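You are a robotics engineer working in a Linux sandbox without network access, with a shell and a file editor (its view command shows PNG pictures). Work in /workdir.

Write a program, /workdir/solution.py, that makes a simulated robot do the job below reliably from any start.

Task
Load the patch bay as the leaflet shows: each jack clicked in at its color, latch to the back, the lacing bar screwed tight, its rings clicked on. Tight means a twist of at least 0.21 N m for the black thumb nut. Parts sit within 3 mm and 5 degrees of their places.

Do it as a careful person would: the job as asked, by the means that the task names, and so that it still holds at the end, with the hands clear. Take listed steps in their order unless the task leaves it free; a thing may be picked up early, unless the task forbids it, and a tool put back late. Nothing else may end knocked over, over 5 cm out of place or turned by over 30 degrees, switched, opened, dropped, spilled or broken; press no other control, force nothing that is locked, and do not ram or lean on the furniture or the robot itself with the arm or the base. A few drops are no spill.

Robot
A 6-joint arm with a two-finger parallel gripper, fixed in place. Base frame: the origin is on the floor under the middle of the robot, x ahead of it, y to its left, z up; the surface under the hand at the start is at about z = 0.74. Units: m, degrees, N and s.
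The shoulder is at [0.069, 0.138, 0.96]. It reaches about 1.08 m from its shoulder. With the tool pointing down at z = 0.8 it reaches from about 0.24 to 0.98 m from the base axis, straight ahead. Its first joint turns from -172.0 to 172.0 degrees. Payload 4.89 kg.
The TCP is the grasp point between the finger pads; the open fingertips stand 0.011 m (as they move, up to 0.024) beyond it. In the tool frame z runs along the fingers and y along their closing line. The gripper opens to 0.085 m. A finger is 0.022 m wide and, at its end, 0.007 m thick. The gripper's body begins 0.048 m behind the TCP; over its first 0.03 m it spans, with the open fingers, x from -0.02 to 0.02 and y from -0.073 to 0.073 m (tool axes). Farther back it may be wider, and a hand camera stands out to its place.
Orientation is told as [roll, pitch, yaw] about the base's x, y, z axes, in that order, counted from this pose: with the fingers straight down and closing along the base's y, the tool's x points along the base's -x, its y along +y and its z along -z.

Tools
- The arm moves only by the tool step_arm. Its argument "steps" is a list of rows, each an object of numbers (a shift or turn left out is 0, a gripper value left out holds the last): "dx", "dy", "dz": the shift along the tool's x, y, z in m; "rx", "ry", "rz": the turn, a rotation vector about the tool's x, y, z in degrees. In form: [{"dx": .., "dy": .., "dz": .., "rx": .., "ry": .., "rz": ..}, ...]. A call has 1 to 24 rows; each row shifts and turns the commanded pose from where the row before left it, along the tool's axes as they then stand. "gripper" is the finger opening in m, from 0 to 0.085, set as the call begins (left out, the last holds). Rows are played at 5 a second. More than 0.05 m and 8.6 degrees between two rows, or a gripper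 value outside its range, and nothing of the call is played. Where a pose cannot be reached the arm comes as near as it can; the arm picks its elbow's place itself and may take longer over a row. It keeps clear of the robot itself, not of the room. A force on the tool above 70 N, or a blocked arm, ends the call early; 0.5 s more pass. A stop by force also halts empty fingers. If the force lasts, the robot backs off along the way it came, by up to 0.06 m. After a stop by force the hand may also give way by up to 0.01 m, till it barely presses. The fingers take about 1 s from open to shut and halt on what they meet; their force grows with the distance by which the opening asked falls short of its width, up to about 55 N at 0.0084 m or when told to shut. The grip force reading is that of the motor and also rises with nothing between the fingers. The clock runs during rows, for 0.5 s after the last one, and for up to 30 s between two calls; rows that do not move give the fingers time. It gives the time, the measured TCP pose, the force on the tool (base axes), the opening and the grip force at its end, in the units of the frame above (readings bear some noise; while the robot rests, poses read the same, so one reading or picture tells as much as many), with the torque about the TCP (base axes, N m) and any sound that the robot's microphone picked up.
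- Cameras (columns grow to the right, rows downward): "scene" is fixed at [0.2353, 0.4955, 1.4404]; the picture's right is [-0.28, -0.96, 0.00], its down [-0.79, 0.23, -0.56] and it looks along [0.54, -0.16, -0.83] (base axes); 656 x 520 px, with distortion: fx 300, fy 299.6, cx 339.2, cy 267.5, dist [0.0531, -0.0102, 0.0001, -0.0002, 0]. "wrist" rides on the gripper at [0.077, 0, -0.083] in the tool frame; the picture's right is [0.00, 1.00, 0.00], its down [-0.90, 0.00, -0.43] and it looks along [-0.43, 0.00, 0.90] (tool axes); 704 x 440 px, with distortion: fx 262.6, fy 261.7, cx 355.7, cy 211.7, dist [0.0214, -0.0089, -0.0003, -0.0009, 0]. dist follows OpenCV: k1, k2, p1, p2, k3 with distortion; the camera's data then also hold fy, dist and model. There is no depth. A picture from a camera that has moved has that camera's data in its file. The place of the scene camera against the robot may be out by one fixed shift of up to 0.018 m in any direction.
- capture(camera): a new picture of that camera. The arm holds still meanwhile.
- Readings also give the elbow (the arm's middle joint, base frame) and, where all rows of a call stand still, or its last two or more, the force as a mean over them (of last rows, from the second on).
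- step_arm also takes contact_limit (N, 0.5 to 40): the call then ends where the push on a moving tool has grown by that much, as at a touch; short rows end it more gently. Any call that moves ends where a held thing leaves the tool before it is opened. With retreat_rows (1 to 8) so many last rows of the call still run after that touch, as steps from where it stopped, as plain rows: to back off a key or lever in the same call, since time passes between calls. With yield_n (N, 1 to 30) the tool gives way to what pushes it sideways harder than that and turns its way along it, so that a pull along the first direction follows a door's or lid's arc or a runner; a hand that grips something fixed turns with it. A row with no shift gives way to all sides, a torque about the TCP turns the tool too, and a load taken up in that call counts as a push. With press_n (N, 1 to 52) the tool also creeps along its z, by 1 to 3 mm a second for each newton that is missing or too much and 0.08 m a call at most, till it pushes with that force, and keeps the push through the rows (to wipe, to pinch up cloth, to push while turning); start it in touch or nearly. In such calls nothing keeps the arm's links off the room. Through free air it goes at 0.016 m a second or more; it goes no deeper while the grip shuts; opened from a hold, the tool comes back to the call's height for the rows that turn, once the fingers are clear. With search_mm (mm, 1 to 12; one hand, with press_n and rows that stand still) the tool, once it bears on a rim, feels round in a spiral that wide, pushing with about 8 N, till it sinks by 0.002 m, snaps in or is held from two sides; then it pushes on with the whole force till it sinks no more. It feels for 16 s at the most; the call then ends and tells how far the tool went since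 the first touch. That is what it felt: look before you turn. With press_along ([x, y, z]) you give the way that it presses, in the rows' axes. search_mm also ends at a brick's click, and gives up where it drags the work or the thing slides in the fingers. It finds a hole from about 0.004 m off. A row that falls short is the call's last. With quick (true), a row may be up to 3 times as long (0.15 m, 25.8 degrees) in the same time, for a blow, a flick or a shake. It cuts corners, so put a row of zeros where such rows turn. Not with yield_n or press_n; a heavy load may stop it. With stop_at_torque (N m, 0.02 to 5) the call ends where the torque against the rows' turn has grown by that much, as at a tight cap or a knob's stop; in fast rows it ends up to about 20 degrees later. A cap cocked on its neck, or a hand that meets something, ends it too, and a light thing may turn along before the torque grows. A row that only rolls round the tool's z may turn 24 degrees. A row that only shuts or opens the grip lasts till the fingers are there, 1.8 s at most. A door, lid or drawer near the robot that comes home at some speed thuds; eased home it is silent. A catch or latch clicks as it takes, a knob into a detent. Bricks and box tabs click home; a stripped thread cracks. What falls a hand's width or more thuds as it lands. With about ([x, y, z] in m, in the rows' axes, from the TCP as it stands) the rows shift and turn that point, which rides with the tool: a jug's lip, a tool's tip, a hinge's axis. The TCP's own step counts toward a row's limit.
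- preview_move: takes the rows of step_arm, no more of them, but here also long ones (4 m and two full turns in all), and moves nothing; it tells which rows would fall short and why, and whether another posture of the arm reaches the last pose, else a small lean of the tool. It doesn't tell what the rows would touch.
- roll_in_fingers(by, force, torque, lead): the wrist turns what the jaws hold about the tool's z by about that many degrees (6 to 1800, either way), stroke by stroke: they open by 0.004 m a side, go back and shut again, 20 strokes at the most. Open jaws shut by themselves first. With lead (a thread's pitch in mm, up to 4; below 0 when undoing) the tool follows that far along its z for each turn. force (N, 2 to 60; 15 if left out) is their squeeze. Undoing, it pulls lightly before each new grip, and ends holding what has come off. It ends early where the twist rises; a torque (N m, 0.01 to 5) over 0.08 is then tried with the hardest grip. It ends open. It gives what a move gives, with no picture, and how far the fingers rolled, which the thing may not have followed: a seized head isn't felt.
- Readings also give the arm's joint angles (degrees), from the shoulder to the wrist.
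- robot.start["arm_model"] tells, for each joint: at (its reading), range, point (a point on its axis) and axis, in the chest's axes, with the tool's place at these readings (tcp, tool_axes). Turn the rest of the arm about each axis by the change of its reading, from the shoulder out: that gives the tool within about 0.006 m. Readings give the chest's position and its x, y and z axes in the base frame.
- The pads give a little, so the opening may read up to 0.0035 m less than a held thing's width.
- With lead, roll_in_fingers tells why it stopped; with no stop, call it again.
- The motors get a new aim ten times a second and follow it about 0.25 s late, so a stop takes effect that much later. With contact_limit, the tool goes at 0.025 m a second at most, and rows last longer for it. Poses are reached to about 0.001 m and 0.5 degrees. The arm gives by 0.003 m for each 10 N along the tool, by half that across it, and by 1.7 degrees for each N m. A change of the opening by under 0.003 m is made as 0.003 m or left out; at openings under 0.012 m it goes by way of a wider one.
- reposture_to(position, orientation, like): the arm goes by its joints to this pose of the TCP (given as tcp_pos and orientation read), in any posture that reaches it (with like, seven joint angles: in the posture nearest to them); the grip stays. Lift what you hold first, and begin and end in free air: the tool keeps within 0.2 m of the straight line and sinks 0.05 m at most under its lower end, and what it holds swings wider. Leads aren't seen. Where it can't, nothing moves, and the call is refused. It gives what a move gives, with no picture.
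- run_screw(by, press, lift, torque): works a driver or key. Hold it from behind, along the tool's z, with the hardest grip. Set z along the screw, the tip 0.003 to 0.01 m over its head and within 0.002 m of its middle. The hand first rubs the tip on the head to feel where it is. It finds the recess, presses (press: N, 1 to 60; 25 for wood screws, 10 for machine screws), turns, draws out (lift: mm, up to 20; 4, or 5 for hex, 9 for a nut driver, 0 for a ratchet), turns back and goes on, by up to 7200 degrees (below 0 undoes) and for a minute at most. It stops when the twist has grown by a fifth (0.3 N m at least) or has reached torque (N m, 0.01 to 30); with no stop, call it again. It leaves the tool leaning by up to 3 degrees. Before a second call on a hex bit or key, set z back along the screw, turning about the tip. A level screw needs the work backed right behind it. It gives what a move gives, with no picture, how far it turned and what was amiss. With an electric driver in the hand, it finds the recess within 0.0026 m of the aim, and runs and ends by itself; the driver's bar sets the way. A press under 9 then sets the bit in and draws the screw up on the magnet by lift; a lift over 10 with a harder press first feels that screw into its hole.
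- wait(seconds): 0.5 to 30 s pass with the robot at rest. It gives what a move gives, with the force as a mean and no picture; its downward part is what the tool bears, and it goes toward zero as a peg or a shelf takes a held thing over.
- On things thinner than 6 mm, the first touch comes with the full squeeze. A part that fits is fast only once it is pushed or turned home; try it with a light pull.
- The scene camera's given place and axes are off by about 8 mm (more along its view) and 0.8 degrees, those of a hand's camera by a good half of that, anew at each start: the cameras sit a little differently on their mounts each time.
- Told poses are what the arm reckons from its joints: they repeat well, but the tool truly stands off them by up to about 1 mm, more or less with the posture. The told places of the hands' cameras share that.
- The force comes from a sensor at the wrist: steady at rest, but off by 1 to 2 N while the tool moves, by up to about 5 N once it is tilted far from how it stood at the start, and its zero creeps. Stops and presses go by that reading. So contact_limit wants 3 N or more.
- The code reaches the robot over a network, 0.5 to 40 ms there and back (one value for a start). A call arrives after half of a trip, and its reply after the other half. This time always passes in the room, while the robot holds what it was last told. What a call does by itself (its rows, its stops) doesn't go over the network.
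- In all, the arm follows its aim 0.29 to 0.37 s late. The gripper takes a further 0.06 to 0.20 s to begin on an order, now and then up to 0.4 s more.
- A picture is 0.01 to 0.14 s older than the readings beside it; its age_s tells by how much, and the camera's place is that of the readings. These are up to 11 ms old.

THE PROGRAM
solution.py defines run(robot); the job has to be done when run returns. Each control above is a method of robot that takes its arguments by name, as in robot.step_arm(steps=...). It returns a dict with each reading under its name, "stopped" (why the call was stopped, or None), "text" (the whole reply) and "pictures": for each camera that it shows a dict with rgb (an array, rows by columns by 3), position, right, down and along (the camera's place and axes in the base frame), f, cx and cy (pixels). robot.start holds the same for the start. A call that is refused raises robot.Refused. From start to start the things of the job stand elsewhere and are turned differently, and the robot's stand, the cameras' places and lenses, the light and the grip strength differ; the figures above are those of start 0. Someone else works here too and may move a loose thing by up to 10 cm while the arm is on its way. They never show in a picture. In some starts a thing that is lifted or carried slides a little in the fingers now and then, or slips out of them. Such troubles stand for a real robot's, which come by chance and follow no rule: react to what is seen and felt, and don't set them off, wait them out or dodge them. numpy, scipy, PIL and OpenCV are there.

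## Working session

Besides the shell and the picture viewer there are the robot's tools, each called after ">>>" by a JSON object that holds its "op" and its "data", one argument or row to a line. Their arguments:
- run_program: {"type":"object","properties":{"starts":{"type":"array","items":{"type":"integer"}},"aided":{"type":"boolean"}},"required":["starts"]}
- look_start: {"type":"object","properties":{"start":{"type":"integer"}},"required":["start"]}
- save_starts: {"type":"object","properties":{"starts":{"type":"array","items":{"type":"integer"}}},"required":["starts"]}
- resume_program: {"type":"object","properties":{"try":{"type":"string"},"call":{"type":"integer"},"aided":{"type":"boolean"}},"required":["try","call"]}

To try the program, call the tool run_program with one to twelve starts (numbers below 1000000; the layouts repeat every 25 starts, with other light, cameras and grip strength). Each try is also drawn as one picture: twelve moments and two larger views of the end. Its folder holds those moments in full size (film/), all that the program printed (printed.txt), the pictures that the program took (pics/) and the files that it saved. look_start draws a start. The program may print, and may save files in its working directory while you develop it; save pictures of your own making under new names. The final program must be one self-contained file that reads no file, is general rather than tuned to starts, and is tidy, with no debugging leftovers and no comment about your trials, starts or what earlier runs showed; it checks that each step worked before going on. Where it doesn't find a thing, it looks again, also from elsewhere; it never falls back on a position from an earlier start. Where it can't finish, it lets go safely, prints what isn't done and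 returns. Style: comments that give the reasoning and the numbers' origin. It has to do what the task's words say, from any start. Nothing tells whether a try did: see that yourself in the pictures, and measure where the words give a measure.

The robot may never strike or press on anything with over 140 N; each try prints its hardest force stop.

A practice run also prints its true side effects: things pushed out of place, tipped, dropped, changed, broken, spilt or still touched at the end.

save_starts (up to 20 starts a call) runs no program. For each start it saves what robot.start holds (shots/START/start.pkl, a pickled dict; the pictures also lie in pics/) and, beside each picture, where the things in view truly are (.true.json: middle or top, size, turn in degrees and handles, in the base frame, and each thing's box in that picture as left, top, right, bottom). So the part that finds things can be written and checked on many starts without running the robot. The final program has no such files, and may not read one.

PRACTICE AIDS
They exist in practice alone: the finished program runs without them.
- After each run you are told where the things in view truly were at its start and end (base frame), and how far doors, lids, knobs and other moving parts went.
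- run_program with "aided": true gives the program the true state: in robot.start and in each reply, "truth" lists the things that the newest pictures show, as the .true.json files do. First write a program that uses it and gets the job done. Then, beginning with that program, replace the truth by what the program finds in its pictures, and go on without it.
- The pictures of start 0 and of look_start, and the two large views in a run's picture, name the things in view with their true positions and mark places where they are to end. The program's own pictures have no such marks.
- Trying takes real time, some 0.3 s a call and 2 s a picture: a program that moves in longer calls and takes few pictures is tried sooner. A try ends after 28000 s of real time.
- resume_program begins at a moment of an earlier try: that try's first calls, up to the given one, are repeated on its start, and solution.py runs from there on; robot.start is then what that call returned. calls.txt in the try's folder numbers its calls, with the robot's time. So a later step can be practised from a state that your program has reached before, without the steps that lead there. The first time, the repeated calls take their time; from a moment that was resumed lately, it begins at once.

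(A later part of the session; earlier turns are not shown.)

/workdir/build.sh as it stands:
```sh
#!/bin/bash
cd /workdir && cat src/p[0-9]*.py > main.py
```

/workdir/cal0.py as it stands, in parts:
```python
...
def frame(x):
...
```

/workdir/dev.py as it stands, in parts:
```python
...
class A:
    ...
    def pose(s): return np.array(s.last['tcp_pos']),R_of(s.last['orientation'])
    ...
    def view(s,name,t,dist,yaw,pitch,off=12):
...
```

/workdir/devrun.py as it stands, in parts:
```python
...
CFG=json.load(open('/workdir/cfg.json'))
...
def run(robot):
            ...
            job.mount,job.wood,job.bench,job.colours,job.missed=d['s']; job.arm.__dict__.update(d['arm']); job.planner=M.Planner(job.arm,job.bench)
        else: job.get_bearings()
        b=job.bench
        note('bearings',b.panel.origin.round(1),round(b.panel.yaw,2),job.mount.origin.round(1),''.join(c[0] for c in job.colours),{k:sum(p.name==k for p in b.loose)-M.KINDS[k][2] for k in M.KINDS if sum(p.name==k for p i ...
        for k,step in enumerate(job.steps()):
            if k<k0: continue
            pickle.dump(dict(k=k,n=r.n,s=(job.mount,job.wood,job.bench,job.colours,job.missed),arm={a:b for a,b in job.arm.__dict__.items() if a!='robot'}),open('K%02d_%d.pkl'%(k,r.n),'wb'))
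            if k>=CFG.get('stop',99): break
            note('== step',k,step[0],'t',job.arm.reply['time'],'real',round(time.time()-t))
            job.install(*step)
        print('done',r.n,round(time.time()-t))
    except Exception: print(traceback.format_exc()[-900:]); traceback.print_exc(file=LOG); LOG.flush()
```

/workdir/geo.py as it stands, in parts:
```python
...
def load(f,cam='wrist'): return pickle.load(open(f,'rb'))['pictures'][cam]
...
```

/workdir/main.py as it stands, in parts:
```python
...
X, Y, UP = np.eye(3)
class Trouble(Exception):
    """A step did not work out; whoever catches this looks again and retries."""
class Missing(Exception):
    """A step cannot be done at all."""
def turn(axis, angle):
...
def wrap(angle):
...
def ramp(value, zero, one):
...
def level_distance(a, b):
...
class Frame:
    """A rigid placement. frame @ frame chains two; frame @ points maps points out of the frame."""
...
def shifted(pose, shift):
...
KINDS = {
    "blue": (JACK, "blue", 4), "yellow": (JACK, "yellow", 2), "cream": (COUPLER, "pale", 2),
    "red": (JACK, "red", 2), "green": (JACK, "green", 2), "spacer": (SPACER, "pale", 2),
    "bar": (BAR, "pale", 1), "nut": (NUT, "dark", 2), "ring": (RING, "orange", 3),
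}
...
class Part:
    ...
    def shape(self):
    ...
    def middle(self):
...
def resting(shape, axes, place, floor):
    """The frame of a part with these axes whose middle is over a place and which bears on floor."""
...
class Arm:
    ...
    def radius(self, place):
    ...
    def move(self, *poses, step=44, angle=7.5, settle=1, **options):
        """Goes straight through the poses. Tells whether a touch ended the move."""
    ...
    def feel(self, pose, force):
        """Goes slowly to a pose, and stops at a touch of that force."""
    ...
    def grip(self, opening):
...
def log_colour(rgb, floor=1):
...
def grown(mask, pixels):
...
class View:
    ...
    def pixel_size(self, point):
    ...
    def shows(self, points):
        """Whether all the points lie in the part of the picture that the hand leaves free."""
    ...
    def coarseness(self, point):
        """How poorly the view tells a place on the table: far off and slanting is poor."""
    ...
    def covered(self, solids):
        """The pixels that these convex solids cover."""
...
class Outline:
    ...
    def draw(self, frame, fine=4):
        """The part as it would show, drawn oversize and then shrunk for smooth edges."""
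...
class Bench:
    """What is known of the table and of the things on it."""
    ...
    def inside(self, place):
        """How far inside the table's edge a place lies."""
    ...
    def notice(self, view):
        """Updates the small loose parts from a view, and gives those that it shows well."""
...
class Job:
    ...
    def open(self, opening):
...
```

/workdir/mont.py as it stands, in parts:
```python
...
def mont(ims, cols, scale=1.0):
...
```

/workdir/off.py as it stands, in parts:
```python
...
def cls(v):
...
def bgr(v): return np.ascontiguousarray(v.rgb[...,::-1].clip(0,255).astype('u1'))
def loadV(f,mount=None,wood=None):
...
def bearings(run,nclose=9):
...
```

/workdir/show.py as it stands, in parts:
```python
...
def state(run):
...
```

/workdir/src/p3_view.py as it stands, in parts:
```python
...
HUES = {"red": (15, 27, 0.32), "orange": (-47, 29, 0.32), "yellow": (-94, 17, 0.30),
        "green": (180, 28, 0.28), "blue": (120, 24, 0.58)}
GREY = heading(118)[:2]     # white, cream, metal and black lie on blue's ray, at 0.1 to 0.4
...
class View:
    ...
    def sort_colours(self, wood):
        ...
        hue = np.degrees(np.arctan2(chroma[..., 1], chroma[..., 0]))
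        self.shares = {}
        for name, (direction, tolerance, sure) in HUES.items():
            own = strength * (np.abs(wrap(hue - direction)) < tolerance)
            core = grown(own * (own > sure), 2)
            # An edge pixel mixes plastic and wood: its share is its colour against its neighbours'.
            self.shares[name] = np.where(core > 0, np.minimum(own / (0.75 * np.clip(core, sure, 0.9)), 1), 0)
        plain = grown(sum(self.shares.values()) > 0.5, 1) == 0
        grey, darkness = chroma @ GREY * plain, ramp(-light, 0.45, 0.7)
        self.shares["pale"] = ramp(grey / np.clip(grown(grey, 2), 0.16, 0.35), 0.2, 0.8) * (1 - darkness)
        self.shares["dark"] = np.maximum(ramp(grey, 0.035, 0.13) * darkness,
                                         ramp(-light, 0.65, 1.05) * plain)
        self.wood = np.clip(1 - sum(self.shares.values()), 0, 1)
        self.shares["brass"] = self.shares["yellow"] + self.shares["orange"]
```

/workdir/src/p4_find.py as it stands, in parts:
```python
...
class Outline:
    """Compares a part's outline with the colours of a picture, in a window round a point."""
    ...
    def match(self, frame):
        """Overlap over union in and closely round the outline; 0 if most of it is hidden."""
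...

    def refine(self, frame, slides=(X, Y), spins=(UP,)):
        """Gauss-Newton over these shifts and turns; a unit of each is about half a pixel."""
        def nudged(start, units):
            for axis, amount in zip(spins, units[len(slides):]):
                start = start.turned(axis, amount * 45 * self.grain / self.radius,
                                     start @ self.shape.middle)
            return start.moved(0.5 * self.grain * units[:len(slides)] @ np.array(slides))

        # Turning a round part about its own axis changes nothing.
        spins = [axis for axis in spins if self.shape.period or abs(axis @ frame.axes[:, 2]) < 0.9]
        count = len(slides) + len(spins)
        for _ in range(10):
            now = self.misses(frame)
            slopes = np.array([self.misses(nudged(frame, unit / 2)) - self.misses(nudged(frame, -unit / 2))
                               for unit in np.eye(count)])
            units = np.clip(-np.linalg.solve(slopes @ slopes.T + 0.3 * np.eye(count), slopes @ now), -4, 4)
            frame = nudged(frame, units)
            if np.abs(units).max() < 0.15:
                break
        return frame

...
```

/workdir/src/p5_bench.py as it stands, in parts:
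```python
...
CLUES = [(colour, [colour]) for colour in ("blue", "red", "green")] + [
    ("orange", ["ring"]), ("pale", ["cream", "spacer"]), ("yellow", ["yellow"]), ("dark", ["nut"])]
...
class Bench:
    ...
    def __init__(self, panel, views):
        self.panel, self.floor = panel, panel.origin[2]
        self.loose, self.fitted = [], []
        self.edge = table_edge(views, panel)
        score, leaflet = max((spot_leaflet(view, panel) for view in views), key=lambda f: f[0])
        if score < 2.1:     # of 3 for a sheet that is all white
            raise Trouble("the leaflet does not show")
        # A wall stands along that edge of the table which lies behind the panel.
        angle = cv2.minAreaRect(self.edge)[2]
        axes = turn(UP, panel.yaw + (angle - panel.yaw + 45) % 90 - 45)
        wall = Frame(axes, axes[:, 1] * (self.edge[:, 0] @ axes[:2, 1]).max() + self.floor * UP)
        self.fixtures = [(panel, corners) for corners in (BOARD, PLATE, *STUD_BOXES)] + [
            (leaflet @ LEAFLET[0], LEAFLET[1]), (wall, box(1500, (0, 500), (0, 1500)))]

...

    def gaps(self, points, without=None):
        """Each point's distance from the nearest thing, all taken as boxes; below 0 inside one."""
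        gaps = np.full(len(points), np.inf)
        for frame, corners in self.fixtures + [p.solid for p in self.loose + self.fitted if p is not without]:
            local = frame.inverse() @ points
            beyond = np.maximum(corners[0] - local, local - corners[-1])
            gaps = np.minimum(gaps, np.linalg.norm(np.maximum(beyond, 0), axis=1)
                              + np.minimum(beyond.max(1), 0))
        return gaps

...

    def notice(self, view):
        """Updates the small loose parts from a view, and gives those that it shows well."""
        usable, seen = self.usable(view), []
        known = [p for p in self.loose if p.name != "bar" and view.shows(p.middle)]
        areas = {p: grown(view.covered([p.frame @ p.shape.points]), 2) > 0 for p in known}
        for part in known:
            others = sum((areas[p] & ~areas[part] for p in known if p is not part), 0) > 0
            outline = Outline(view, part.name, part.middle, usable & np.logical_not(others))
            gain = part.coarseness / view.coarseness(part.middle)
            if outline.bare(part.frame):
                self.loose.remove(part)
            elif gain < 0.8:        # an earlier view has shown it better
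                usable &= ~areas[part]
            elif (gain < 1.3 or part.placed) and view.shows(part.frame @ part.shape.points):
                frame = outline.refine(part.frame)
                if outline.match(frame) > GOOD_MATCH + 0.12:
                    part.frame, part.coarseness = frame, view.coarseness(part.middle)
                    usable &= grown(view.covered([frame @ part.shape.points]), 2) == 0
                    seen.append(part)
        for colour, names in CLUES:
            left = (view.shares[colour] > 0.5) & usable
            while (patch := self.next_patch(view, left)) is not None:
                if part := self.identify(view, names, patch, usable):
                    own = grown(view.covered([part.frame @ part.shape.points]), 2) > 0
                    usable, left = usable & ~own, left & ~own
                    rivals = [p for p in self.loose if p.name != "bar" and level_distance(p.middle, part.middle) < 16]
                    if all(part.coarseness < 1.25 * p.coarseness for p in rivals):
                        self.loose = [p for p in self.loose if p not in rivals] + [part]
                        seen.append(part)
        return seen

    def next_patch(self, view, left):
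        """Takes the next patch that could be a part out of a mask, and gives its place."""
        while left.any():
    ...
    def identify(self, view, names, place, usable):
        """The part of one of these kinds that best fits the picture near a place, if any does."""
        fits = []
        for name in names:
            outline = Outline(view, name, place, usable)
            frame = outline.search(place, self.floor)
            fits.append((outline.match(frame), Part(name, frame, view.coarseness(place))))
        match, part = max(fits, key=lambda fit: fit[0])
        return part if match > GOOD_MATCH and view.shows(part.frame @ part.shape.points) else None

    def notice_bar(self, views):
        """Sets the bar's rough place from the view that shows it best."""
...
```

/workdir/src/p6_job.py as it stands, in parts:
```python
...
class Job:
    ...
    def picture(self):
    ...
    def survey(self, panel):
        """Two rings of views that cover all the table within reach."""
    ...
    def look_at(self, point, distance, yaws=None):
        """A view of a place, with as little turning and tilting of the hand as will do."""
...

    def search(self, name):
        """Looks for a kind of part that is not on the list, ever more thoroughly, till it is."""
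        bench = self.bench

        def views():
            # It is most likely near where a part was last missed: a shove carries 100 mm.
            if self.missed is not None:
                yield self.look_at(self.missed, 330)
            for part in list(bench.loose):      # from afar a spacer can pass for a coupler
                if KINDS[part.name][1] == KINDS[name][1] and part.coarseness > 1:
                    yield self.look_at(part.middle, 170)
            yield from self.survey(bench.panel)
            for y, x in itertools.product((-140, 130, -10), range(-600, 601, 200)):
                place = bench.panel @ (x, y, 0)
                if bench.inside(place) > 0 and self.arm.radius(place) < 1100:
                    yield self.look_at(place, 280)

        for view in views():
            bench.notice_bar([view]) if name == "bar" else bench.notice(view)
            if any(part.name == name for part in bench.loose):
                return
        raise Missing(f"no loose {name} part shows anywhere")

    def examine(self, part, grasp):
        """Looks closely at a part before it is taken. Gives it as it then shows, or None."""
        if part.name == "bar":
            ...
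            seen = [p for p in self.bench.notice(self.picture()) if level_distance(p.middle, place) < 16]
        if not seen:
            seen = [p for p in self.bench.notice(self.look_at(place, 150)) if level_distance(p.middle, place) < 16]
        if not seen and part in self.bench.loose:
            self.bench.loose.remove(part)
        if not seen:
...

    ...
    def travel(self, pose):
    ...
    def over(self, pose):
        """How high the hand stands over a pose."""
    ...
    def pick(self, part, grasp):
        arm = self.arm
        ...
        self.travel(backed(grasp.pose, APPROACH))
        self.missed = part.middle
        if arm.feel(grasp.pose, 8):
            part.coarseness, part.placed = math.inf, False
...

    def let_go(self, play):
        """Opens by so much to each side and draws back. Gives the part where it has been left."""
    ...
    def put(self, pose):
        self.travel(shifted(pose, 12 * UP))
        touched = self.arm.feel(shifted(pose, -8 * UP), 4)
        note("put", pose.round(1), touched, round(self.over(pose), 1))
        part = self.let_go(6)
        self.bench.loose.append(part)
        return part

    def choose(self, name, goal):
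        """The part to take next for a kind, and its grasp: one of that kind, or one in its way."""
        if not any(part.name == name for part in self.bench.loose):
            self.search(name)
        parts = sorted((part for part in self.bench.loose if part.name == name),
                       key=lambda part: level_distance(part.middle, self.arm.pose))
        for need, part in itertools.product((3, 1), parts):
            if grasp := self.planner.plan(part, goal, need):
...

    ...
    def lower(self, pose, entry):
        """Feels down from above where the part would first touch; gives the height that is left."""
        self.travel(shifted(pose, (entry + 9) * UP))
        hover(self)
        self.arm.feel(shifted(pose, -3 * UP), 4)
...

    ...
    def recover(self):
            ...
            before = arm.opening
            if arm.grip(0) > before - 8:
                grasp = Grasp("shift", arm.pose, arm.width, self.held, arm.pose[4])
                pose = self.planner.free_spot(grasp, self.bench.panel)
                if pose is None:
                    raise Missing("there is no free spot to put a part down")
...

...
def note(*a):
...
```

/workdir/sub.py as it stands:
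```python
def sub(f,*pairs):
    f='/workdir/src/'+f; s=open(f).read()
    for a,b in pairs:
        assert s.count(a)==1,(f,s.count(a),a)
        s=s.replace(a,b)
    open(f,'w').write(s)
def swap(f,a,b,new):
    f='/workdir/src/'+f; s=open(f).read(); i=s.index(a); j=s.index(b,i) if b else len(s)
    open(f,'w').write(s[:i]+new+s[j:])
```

View /workdir/v/a.png

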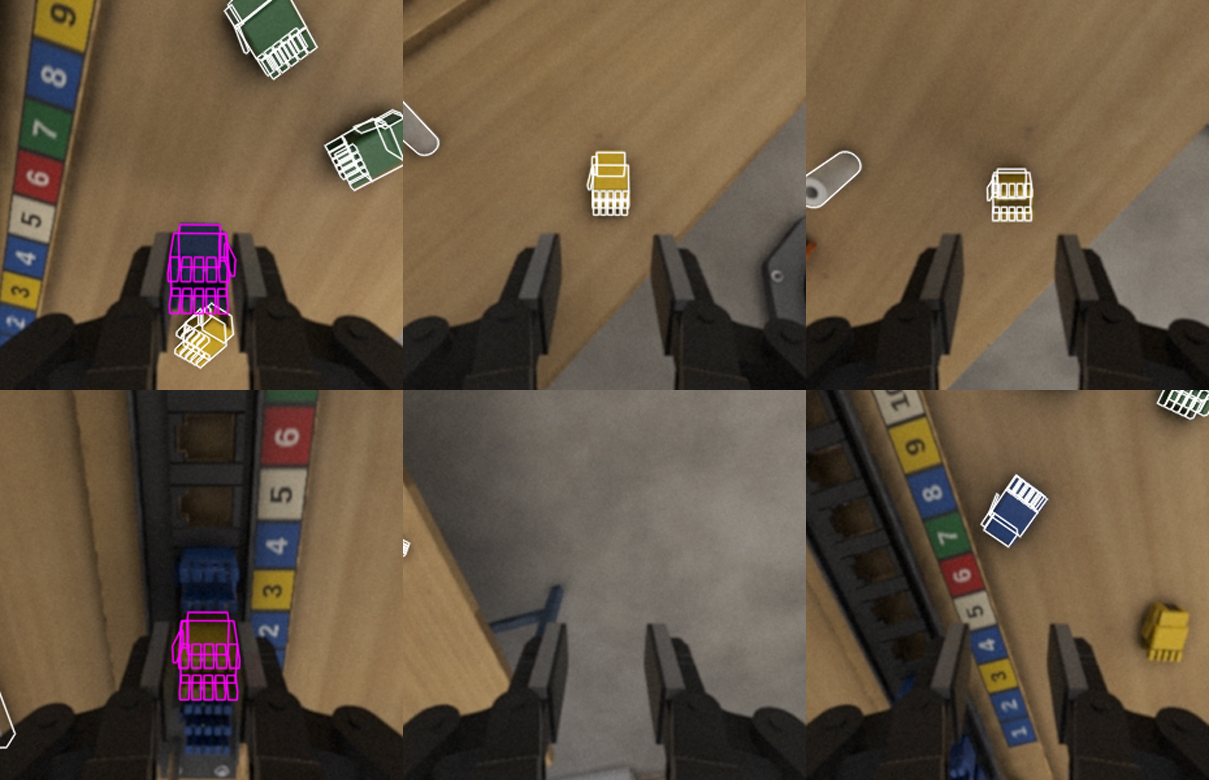

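```bash
cd /workdir; cat > diffs.py <<'E'
import sys
from off import *
def diffs(run,lo=0,hi=9999):
    prev=None
    for f in sorted(glob.glob(run+'/V*.pkl')):
        d=pickle.load(open(f,'rb')); L=d[4]; n=int(f[-8:-4])
        if L is None: continue
        if prev and lo<=pn<=hi:
            gone=[p for p in prev if not any(q.name==p.name and level_distance(p.middle,q.middle)<10 for q in L)]
            new=[p for p in L if not any(q.name==p.name and level_distance(p.middle,q.middle)<10 for q in prev)]
            s=lambda P:[(p.name,*p.middle[:2].round().astype(int).tolist(),p.uprightness) for p in P]
            if gone or new: print(pn,'-',s(gone),'+',s(new))
        prev,pn=L,n
if __name__=='__main__': diffs('runs/'+sys.argv[1],*map(int,sys.argv[2:]))
E
python3 diffs.py 022_start7 44 200; python3 diffs.py 022_start0 200 420
```

```text
45 - [('blue', 234, 616, 0)] + [('blue', 268, 568, 0)]
50 - [('blue', 271, 564, 0)] + [('blue', 264, 588, 0)]
60 - [('blue', 264, 588, 0)] + [('blue', 250, 603, 1)]
69 - [('blue', 250, 603, 1)] + []
84 - [('blue', 92, 808, 0)] + [('blue', 137, 716, 0)]
94 - [('blue', 137, 716, 0)] + [('blue', 123, 702, 1)]
104 - [('blue', 123, 702, 1)] + []
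118 - [('blue', 193, 568, 0)] + [('blue', 235, 589, 1)]
128 - [('blue', 235, 589, 1)] + []
140 - [('blue', 1, 882, 0)] + [('blue', -61, 801, 1)]
151 - [('blue', -61, 801, 1)] + []
168 - [] + [('blue', 276, 607, 0)]
170 - [('blue', 276, 607, 0)] + [('blue', 235, 589, 1)]
180 - [('blue', 235, 589, 1)] + []
195 - [('yellow', 158, 628, 0)] + [('yellow', 151, 644, 1)]
212 - [('cream', 468, 685, 0)] + [('cream', 472, 660, 1)]
223 - [('cream', 472, 660, 1)] + []
245 - [] + [('cream', 427, 330, 0)]
248 - [('cream', 427, 330, 0)] + [('cream', 453, 360, 1)]
257 - [('cream', 453, 360, 1)] + []
272 - [('red', 419, 205, 0)] + [('red', 452, 240, 1)]
281 - [('red', 452, 240, 1)] + []
295 - [('red', 456, 123, 0)] + [('red', 472, 141, 1)]
305 - [('red', 472, 141, 1)] + []
320 - [('green', 523, 338, 0)] + [('green', 532, 361, 1)]
330 - [('green', 532, 361, 1)] + []
344 - [('green', 530, 195, 0)] + [('green', 532, 220, 1)]
354 - [('green', 532, 220, 1)] + []
369 - [('spacer', 465, 465, 1)] + []
383 - [('spacer', 680, -61, 1)] + []
396 - [('bar', 747, 484, 1)] + []
409 - [('nut', 652, 720, 1)] + [('spacer', 650, 722, 1)]
414 - [('nut', 487, 57, 1)] + []
```

```bash
cd /workdir; cat > t8.py <<'E'
from show import *
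out={}
for run,s in (('022_start0',0),('022_start7',7),('022_start8',8)):
    run='runs/'+run; mount,wood,bench=state(run)[:3]
    P=[p for p in bench.loose if p.name in('nut','spacer','cream') and bench.inside(p.middle)>20]
    for f in sorted(glob.glob(run+'/V*.pkl'))[:110]:
        d=pickle.load(open(f,'rb')); v=None
        for p in P:
            if d[4] and not any(level_distance(q.middle,p.middle)<8 for q in d[4]): continue
            v=v or loadV(f,mount)
            if not v.shows(p.frame@p.shape.points) or v.coarseness(p.middle)>2.5: continue
            m=cv2.erode(v.covered([p.frame@p.shape.points]),np.ones((3,3)))>0
            ring=(grown(m,25/v.pixel_size(p.middle))>0)&~(grown(m,12/v.pixel_size(p.middle))>0)&v.clear
            if m.sum()<20: continue
            l=np.log(v.rgb+6).mean(2); q=np.percentile(l[m]-np.median(l[ring]),[20,50,80])
            out.setdefault((s,p.name),[]).append(q)
for k,q in out.items():
    q=np.array(q); print(k,len(q),'p20',np.percentile(q[:,0],[0,50,100]).round(2),'med',np.percentile(q[:,1],[0,10,50,90,100]).round(2),'p80',np.percentile(q[:,2],[0,50,100]).round(2))
E
python3 t8.py
```

```text
(0, 'spacer') 22 p20 [-0.27 -0.01  0.15] med [-0.13 -0.11  0.12  0.21  0.36] p80 [0.36 0.42 0.47]
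(0, 'nut') 20 p20 [-1.47 -1.01 -0.65] med [-1.03 -0.97 -0.71 -0.56 -0.51] p80 [-0.97 -0.64 -0.47]
(0, 'cream') 19 p20 [-0.56 -0.18  0.08] med [-0.15  0.03  0.37  0.43  0.44] p80 [0.04 0.42 0.46]
(7, 'cream') 8 p20 [-0.21 -0.14  0.01] med [0.03 0.15 0.28 0.32 0.32] p80 [0.39 0.39 0.41]
(7, 'nut') 3 p20 [-1.25 -1.14 -0.9 ] med [-1.04 -1.04 -1.02 -0.86 -0.82] p80 [-0.88 -0.87 -0.77]
(7, 'spacer') 56 p20 [-0.13  0.09  0.24] med [0.11 0.2  0.23 0.24 0.37] p80 [0.34 0.5  0.51]
(8, 'cream') 19 p20 [-0.35 -0.19 -0.08] med [0.09 0.17 0.29 0.35 0.36] p80 [0.32 0.37 0.44]
(8, 'nut') 9 p20 [-1.15 -1.07 -0.83] med [-1.04 -0.99 -0.86 -0.72 -0.72] p80 [-0.96 -0.81 -0.65]
(8, 'spacer') 26 p20 [-0.32  0.1   0.3 ] med [-0.11 -0.02  0.28  0.38  0.48] p80 [0.32 0.5  0.54]
```

```bash
cd /workdir; cat > t9.py <<'E'
from show import *
ims=[]
for run,ns in (('022_start8',[335,359,276,227,555,425]),('022_start0',[335,359,286,262,374,419])):
    run='runs/'+run; mount,wood,bench=state(run)[:3]; a=[];b=[]
    for n in ns:
        f=run+'/V%04d.pkl'%n; v=loadV(f,mount,wood); d=pickle.load(open(f,'rb'))
        x0,y0=300,205
        for im,L in ((np.uint8(255*(bgr(v)/255.)**0.6),a),(cls(v),b)):
            im=cv2.resize(im[y0:y0+110,x0:x0+110],None,fx=2,fy=2,interpolation=cv2.INTER_CUBIC)
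            if L is b: draw(im,v,Part(d[3].name,d[1]@d[3].frame),(128,128,128),2,(x0,y0))
            L.append(im)
    ims+=a+b
cv2.imwrite('v/a.png',mont(ims,6))
E
python3 t9.py
```

```text
(no output)
```

View /workdir/v/a.png

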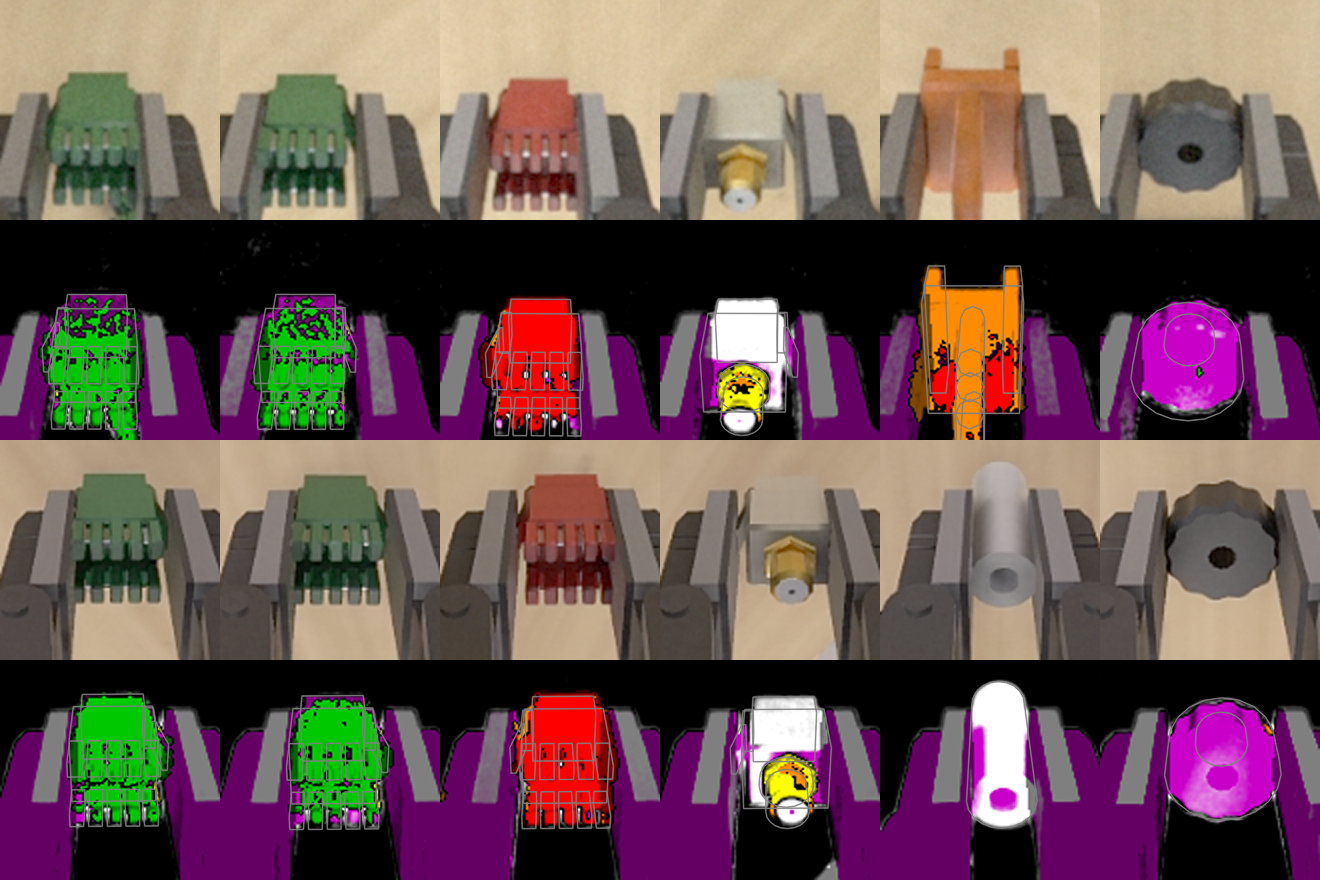

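```bash
cd /workdir; cat > t10.py <<'E'
from show import *
out={}
for run in sys.argv[1:]:
    run='runs/'+run; mount,wood,bench=state(run)[:3]
    for f in sorted(glob.glob(run+'/V*.pkl'))[21:190]:
        d=pickle.load(open(f,'rb')); v=loadV(f,mount)
        P=[(p,'t') for p in d[4] if p.name in('green','red','ring','yellow','blue') and v.shows(p.frame@p.shape.points) and v.coarseness(p.middle)<0.9 and p.coarseness<1.5]
        if d[3] and d[3].name in('green','red','ring','yellow','blue'): P.append((Part(d[3].name,d[1]@d[3].frame),'h'))
        if not P: continue
        c,l=log_colour(v.rgb*np.float32(np.exp([-wood[0],0,-wood[1]])),6)
        for p,k in P:
            m=cv2.erode(v.covered([p.frame@x for x in p.shape.pieces[:4]]),np.ones((5,5)))>0
            if m.sum()>30: out.setdefault((p.name,k,run[-3:]),[]).append(c[m][::3])
for k in sorted(out):
    c=np.vstack(out[k]); h0=HUES[KINDS[k[0]][1]][0]; h=h0+wrap(np.degrees(np.arctan2(c[:,1],c[:,0]))-h0); s=np.linalg.norm(c,axis=1)
    print(k,len(out[k]),np.percentile(h,[3,10,50,90,97]).round(),np.percentile(s,[3,10,50,90]).round(2))
E
python3 t10.py 022_start0 022_start8 022_start7
```

```text
('blue', 'h', 'rt0') 8 [107. 112. 117. 124. 126.] [0.63 0.75 0.91 1.16]
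('blue', 'h', 'rt7') 9 [107. 112. 118. 125. 127.] [0.62 0.73 0.88 1.11]
('blue', 'h', 'rt8') 8 [111. 115. 120. 126. 129.] [0.63 0.74 0.94 1.14]
('blue', 't', 'rt0') 4 [116. 117. 118. 121. 121.] [0.6  0.73 0.83 0.95]
('blue', 't', 'rt7') 8 [-25.  91. 117. 122. 123.] [0.02 0.04 0.85 0.98]
('blue', 't', 'rt8') 6 [108. 115. 120. 123. 124.] [0.54 0.74 0.86 0.96]
('green', 'h', 'rt0') 4 [163. 176. 197. 208. 223.] [0.28 0.38 0.55 0.73]
('green', 'h', 'rt8') 4 [163. 174. 196. 210. 216.] [0.33 0.44 0.6  0.95]
('green', 't', 'rt0') 8 [178. 180. 184. 189. 194.] [0.41 0.54 0.61 0.7 ]
('green', 't', 'rt7') 16 [166. 169. 178. 189. 198.] [0.34 0.45 0.52 0.67]
('green', 't', 'rt8') 9 [173. 177. 186. 209. 231.] [0.3  0.42 0.59 0.76]
('red', 'h', 'rt0') 4 [-6. -4.  6. 27. 38.] [0.42 0.57 0.83 1.19]
('red', 'h', 'rt8') 4 [-4. -1.  6. 31. 44.] [0.42 0.53 0.89 1.17]
('red', 't', 'rt0') 3 [-12.   7.  25.  34.  36.] [0.47 0.52 0.66 0.86]
('red', 't', 'rt8') 3 [14. 19. 24. 27. 29.] [0.53 0.6  0.66 0.75]
('ring', 'h', 'rt8') 6 [-56. -51. -36.  -9.   1.] [0.34 0.39 0.59 0.85]
('ring', 't', 'rt7') 2 [-50. -45. -32. -22. -19.] [0.44 0.46 0.56 0.7 ]
('ring', 't', 'rt8') 6 [-55. -52. -44. -39. -35.] [0.52 0.57 0.66 0.91]
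('yellow', 'h', 'rt0') 4 [-92. -90. -88. -85. -82.] [0.34 0.54 0.97 1.41]
('yellow', 'h', 'rt7') 4 [-94. -90. -88. -86. -84.] [0.33 0.53 1.15 1.75]
('yellow', 'h', 'rt8') 4 [-102.  -93.  -89.  -88.  -86.] [0.2  0.39 0.83 1.43]
('yellow', 't', 'rt0') 3 [-95. -94. -91. -88. -85.] [0.29 0.4  0.54 0.99]
('yellow', 't', 'rt7') 8 [-94. -93. -91. -89. -86.] [0.39 0.47 0.71 1.04]
('yellow', 't', 'rt8') 2 [-93. -92. -91. -90. -88.] [0.48 0.6  0.72 0.85]
```

```bash
cd /workdir; python3 - <<'E'
from sub import *
sub('p3_view.py',('"green": (180, 28, 0.28)','"green": (193, 40, 0.28)'),('ramp(-light, 0.45, 0.7)','ramp(-light, 0.28, 0.48)'))
sub('p4_find.py',('''    def refine(self''','''    def surrounded(self, frame):
        """The share of wood in a band round the outline."""
        drawn = self.draw(frame).sum(2) > 0.5
        band = grown(drawn, 2 + 6 / self.grain) > grown(drawn, 1 + 2 / self.grain)
        return float(self.wood[band].sum() / max(band.sum(), 1))

    def refine(self'''))
E
./build.sh; cat > t11.py <<'E'
import sys
from off import *
old=Bench.identify
def ident(self,view,names,place,usable):
    p=old(self,view,names,place,usable)
    if p and self.inside(p.middle)<30:
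        o=Outline(view,p.name,place,usable); print('  ',view.name,p.name,p.middle.round(),'in',round(self.inside(p.middle)),'sur',round(o.surrounded(p.frame),2),'match',round(o.match(p.frame),2),round(p.coarseness,1))
    return p
Bench.identify=ident
for run in sys.argv[1:]:
    b,views,close,mount,wood,miss=bearings('runs/'+run,10 if run>'022' else 9)
    for v in views+close: b.notice(v)
    print(run,round(miss,3),{k:sum(p.name==k for p in b.loose)-KINDS[k][2] for k in KINDS if sum(p.name==k for p in b.loose)!=KINDS[k][2]})
E
python3 t11.py 022_start0 022_start7 022_start8 021_start13
```

```text
   V0006 nut [ 758. -254.  748.] in -15 sur 0.33 match 0.76 3.3
   V0008 blue [379. 669. 748.] in -2 sur 0.49 match 0.9 3.2
022_start0 0.107 {'nut': 1}
   V0020 nut [959. 386. 748.] in -13 sur 0.31 match 0.78 3.5
022_start7 0.078 {'nut': 1}
   V0020 green [ 941. -312.  758.] in -16 sur 0.24 match 0.78 3.1
   V0020 nut [ 904. -309.  750.] in -13 sur 0.3 match 0.85 3.0
   V0020 nut [ 964. -309.  750.] in -14 sur 0.28 match 0.89 3.3
022_start8 0.093 {'green': 1, 'nut': 2}
   V0007 blue [-65. 644. 749.] in -17 sur 0.42 match 0.84 2.3
   V0007 spacer [-18. 601. 761.] in -14 sur 0.35 match 0.73 2.0
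   V0017 nut [983. 342. 749.] in -11 sur 0.3 match 0.81 3.7
021_start13 0.095 {'blue': 1, 'spacer': 1, 'nut': 1}
```

```bash
cd /workdir; python3 - <<'E'
from sub import *
sub('p5_bench.py',
('''        self.loose, self.fitted = [], []
''','''        self.loose, self.fitted = [], []
        self.mirages = []       # places at the edge where a table leg has passed for a part
'''),
('''    def gaps(self''','''    def lacking(self, name):
        """How many parts of a kind are neither fitted nor on the list; below 0 if too many are."""
        return KINDS[name][2] - sum(part.name == name for part in self.loose + self.fitted)

    def gaps(self'''),
('''        for colour, names in CLUES:
            left = (view.shares[colour] > 0.5) & usable
            while (patch''','''        for colour, names in CLUES:
            names = [name for name in names if sum(p.name == name for p in self.fitted) < KINDS[name][2]]
            left = (view.shares[colour] > 0.5) & usable
            while names and (patch'''),
('''            if len(near) * grain ** 2 > 90 and math.hypot(*sight[:2]) < 1.3 * sight[2] \\
                    and self.inside(place) > -10:
''','''            if len(near) * grain ** 2 > 90 and math.hypot(*sight[:2]) < 1.3 * sight[2] \\
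                    and self.inside(place) > -15 \\
                    and (grain < 0.9 or all(level_distance(place, m) > 30 for m in self.mirages)):
'''),
('''            fits.append((outline.match(frame), Part(name, frame, view.coarseness(place))))
''','''            # Things beyond the edge have the floor on most sides; the hull is 10 mm too small.
            on_table = self.inside(frame @ outline.shape.middle) > -7 or outline.surrounded(frame) > 0.45
            fits.append((on_table * outline.match(frame), Part(name, frame, view.coarseness(place))))
'''))
swap('p6_job.py','    def search(self','    def examine(self','''    def notice(self, view):
        """Updates the loose parts from a view in which the hand may be holding one."""
        if self.held:
            load = view.covered([view.tool @ (self.held.frame @ self.held.shape.corners)])
            view.clear = view.clear & (grown(load, 25) == 0)
        return self.bench.notice(view)

    def search(self, name):
        """Looks for parts of a kind that are not on the list, ever more thoroughly, till all are."""
        bench = self.bench

        def views():
            # It is most likely near where a part was last missed: a shove carries 100 mm.
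            if self.missed is not None:
                yield self.look_at(self.missed, 330)
            for part in list(bench.loose):      # from afar, one kind can pass for another
                if part.name != "bar" and bench.lacking(part.name) < 0 and part in bench.loose:
                    part.coarseness = math.inf
                    yield self.look_at(part.middle, 170)
            yield from self.survey(bench.panel)
            for y, x in itertools.product((-140, 130, -10), range(-600, 601, 200)):
                place = bench.panel @ (x, y, 0)
                if bench.inside(place) > 0 and self.arm.radius(place) < 1100:
                    yield self.look_at(place, 280)

        for view in views():
            bench.notice_bar([view]) if name == "bar" else self.notice(view)
            if bench.lacking(name) <= 0:
                break
        note("search", name, bench.lacking(name))
        self.missed = None

''')
sub('p6_job.py',
('''        if not seen:
            self.missed = place
''','''        if not seen:
            self.missed = place
            self.bench.mirages += [place] * (self.bench.inside(place) < 10)
'''),
('''        self.travel(shifted(pose, 12 * UP))
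        touched = self.arm.feel(shifted(pose, -8 * UP), 4)
        note("put", pose.round(1), touched, round(self.over(pose), 1))
        part = self.let_go(6)
        self.bench.loose.append(part)
        return part
''','''        """Sets the held part down on the table, feeling for anything that has been moved there."""
        self.travel(shifted(pose, 30 * UP))
        self.arm.move(shifted(pose, -8 * UP), step=5, contact_limit=4)
        gap = self.over(pose)
        note("put", pose.round(1), round(gap, 1))
        if gap > 14:
            raise Trouble("something is in the way of putting a part down")
        part = self.let_go(6)
        # A part that has slid in the fingers touches early, and may have turned as well.
        part.frame, part.placed = resting(part.shape, part.frame.axes, part.middle, self.bench.floor), abs(gap) < 2.5
        self.bench.loose.append(part)
        return part
'''),
('''        if not any(part.name == name for part in self.bench.loose):
            self.search(name)
        parts = sorted((part for part in self.bench.loose if part.name == name),
                       key=lambda part: level_distance(part.middle, self.arm.pose))
''','''        listed = any(part.name == name for part in self.bench.loose)
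        if not listed or self.missed is not None and self.bench.lacking(name) > 0:
            self.search(name)
        parts = sorted((part for part in self.bench.loose if part.name == name),
                       key=lambda part: (self.bench.inside(part.middle) < 10, level_distance(part.middle, self.arm.pose)))
        if not parts:
            raise Missing(f"no loose {name} part shows anywhere")
'''),
('''        self.missed = part.middle
        if arm.feel''','''        if arm.feel'''),
('''        self.travel(shifted(pose, (entry + 9) * UP))
''','''        self.travel(shifted(pose, (entry + 15) * UP))
'''),
('''            if arm.grip(0) > before - 8:
''','''            if arm.grip(0) > before - 8:
                self.travel(np.r_[arm.pose[:2], max(arm.pose[2], self.bench.floor + 170), arm.pose[3:]])
                self.notice(self.picture())
'''),
)
s=open('devrun.py').read()
s=s.replace("""            note('== step'""","""            if CFG.get('flip'):
                og=job.check_grip
                def cg(): og(); job.held.frame=M.Frame(M.turn(M.UP,180))@job.held.frame; job.check_grip=og
                job.check_grip=cg
            note('== step'""")
s=s.replace("print(traceback.format_exc()[-900:])","print(traceback.format_exc()[-300:])")
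open('devrun.py','w').write(s)
E
./build.sh
```

```text
(no output)
```

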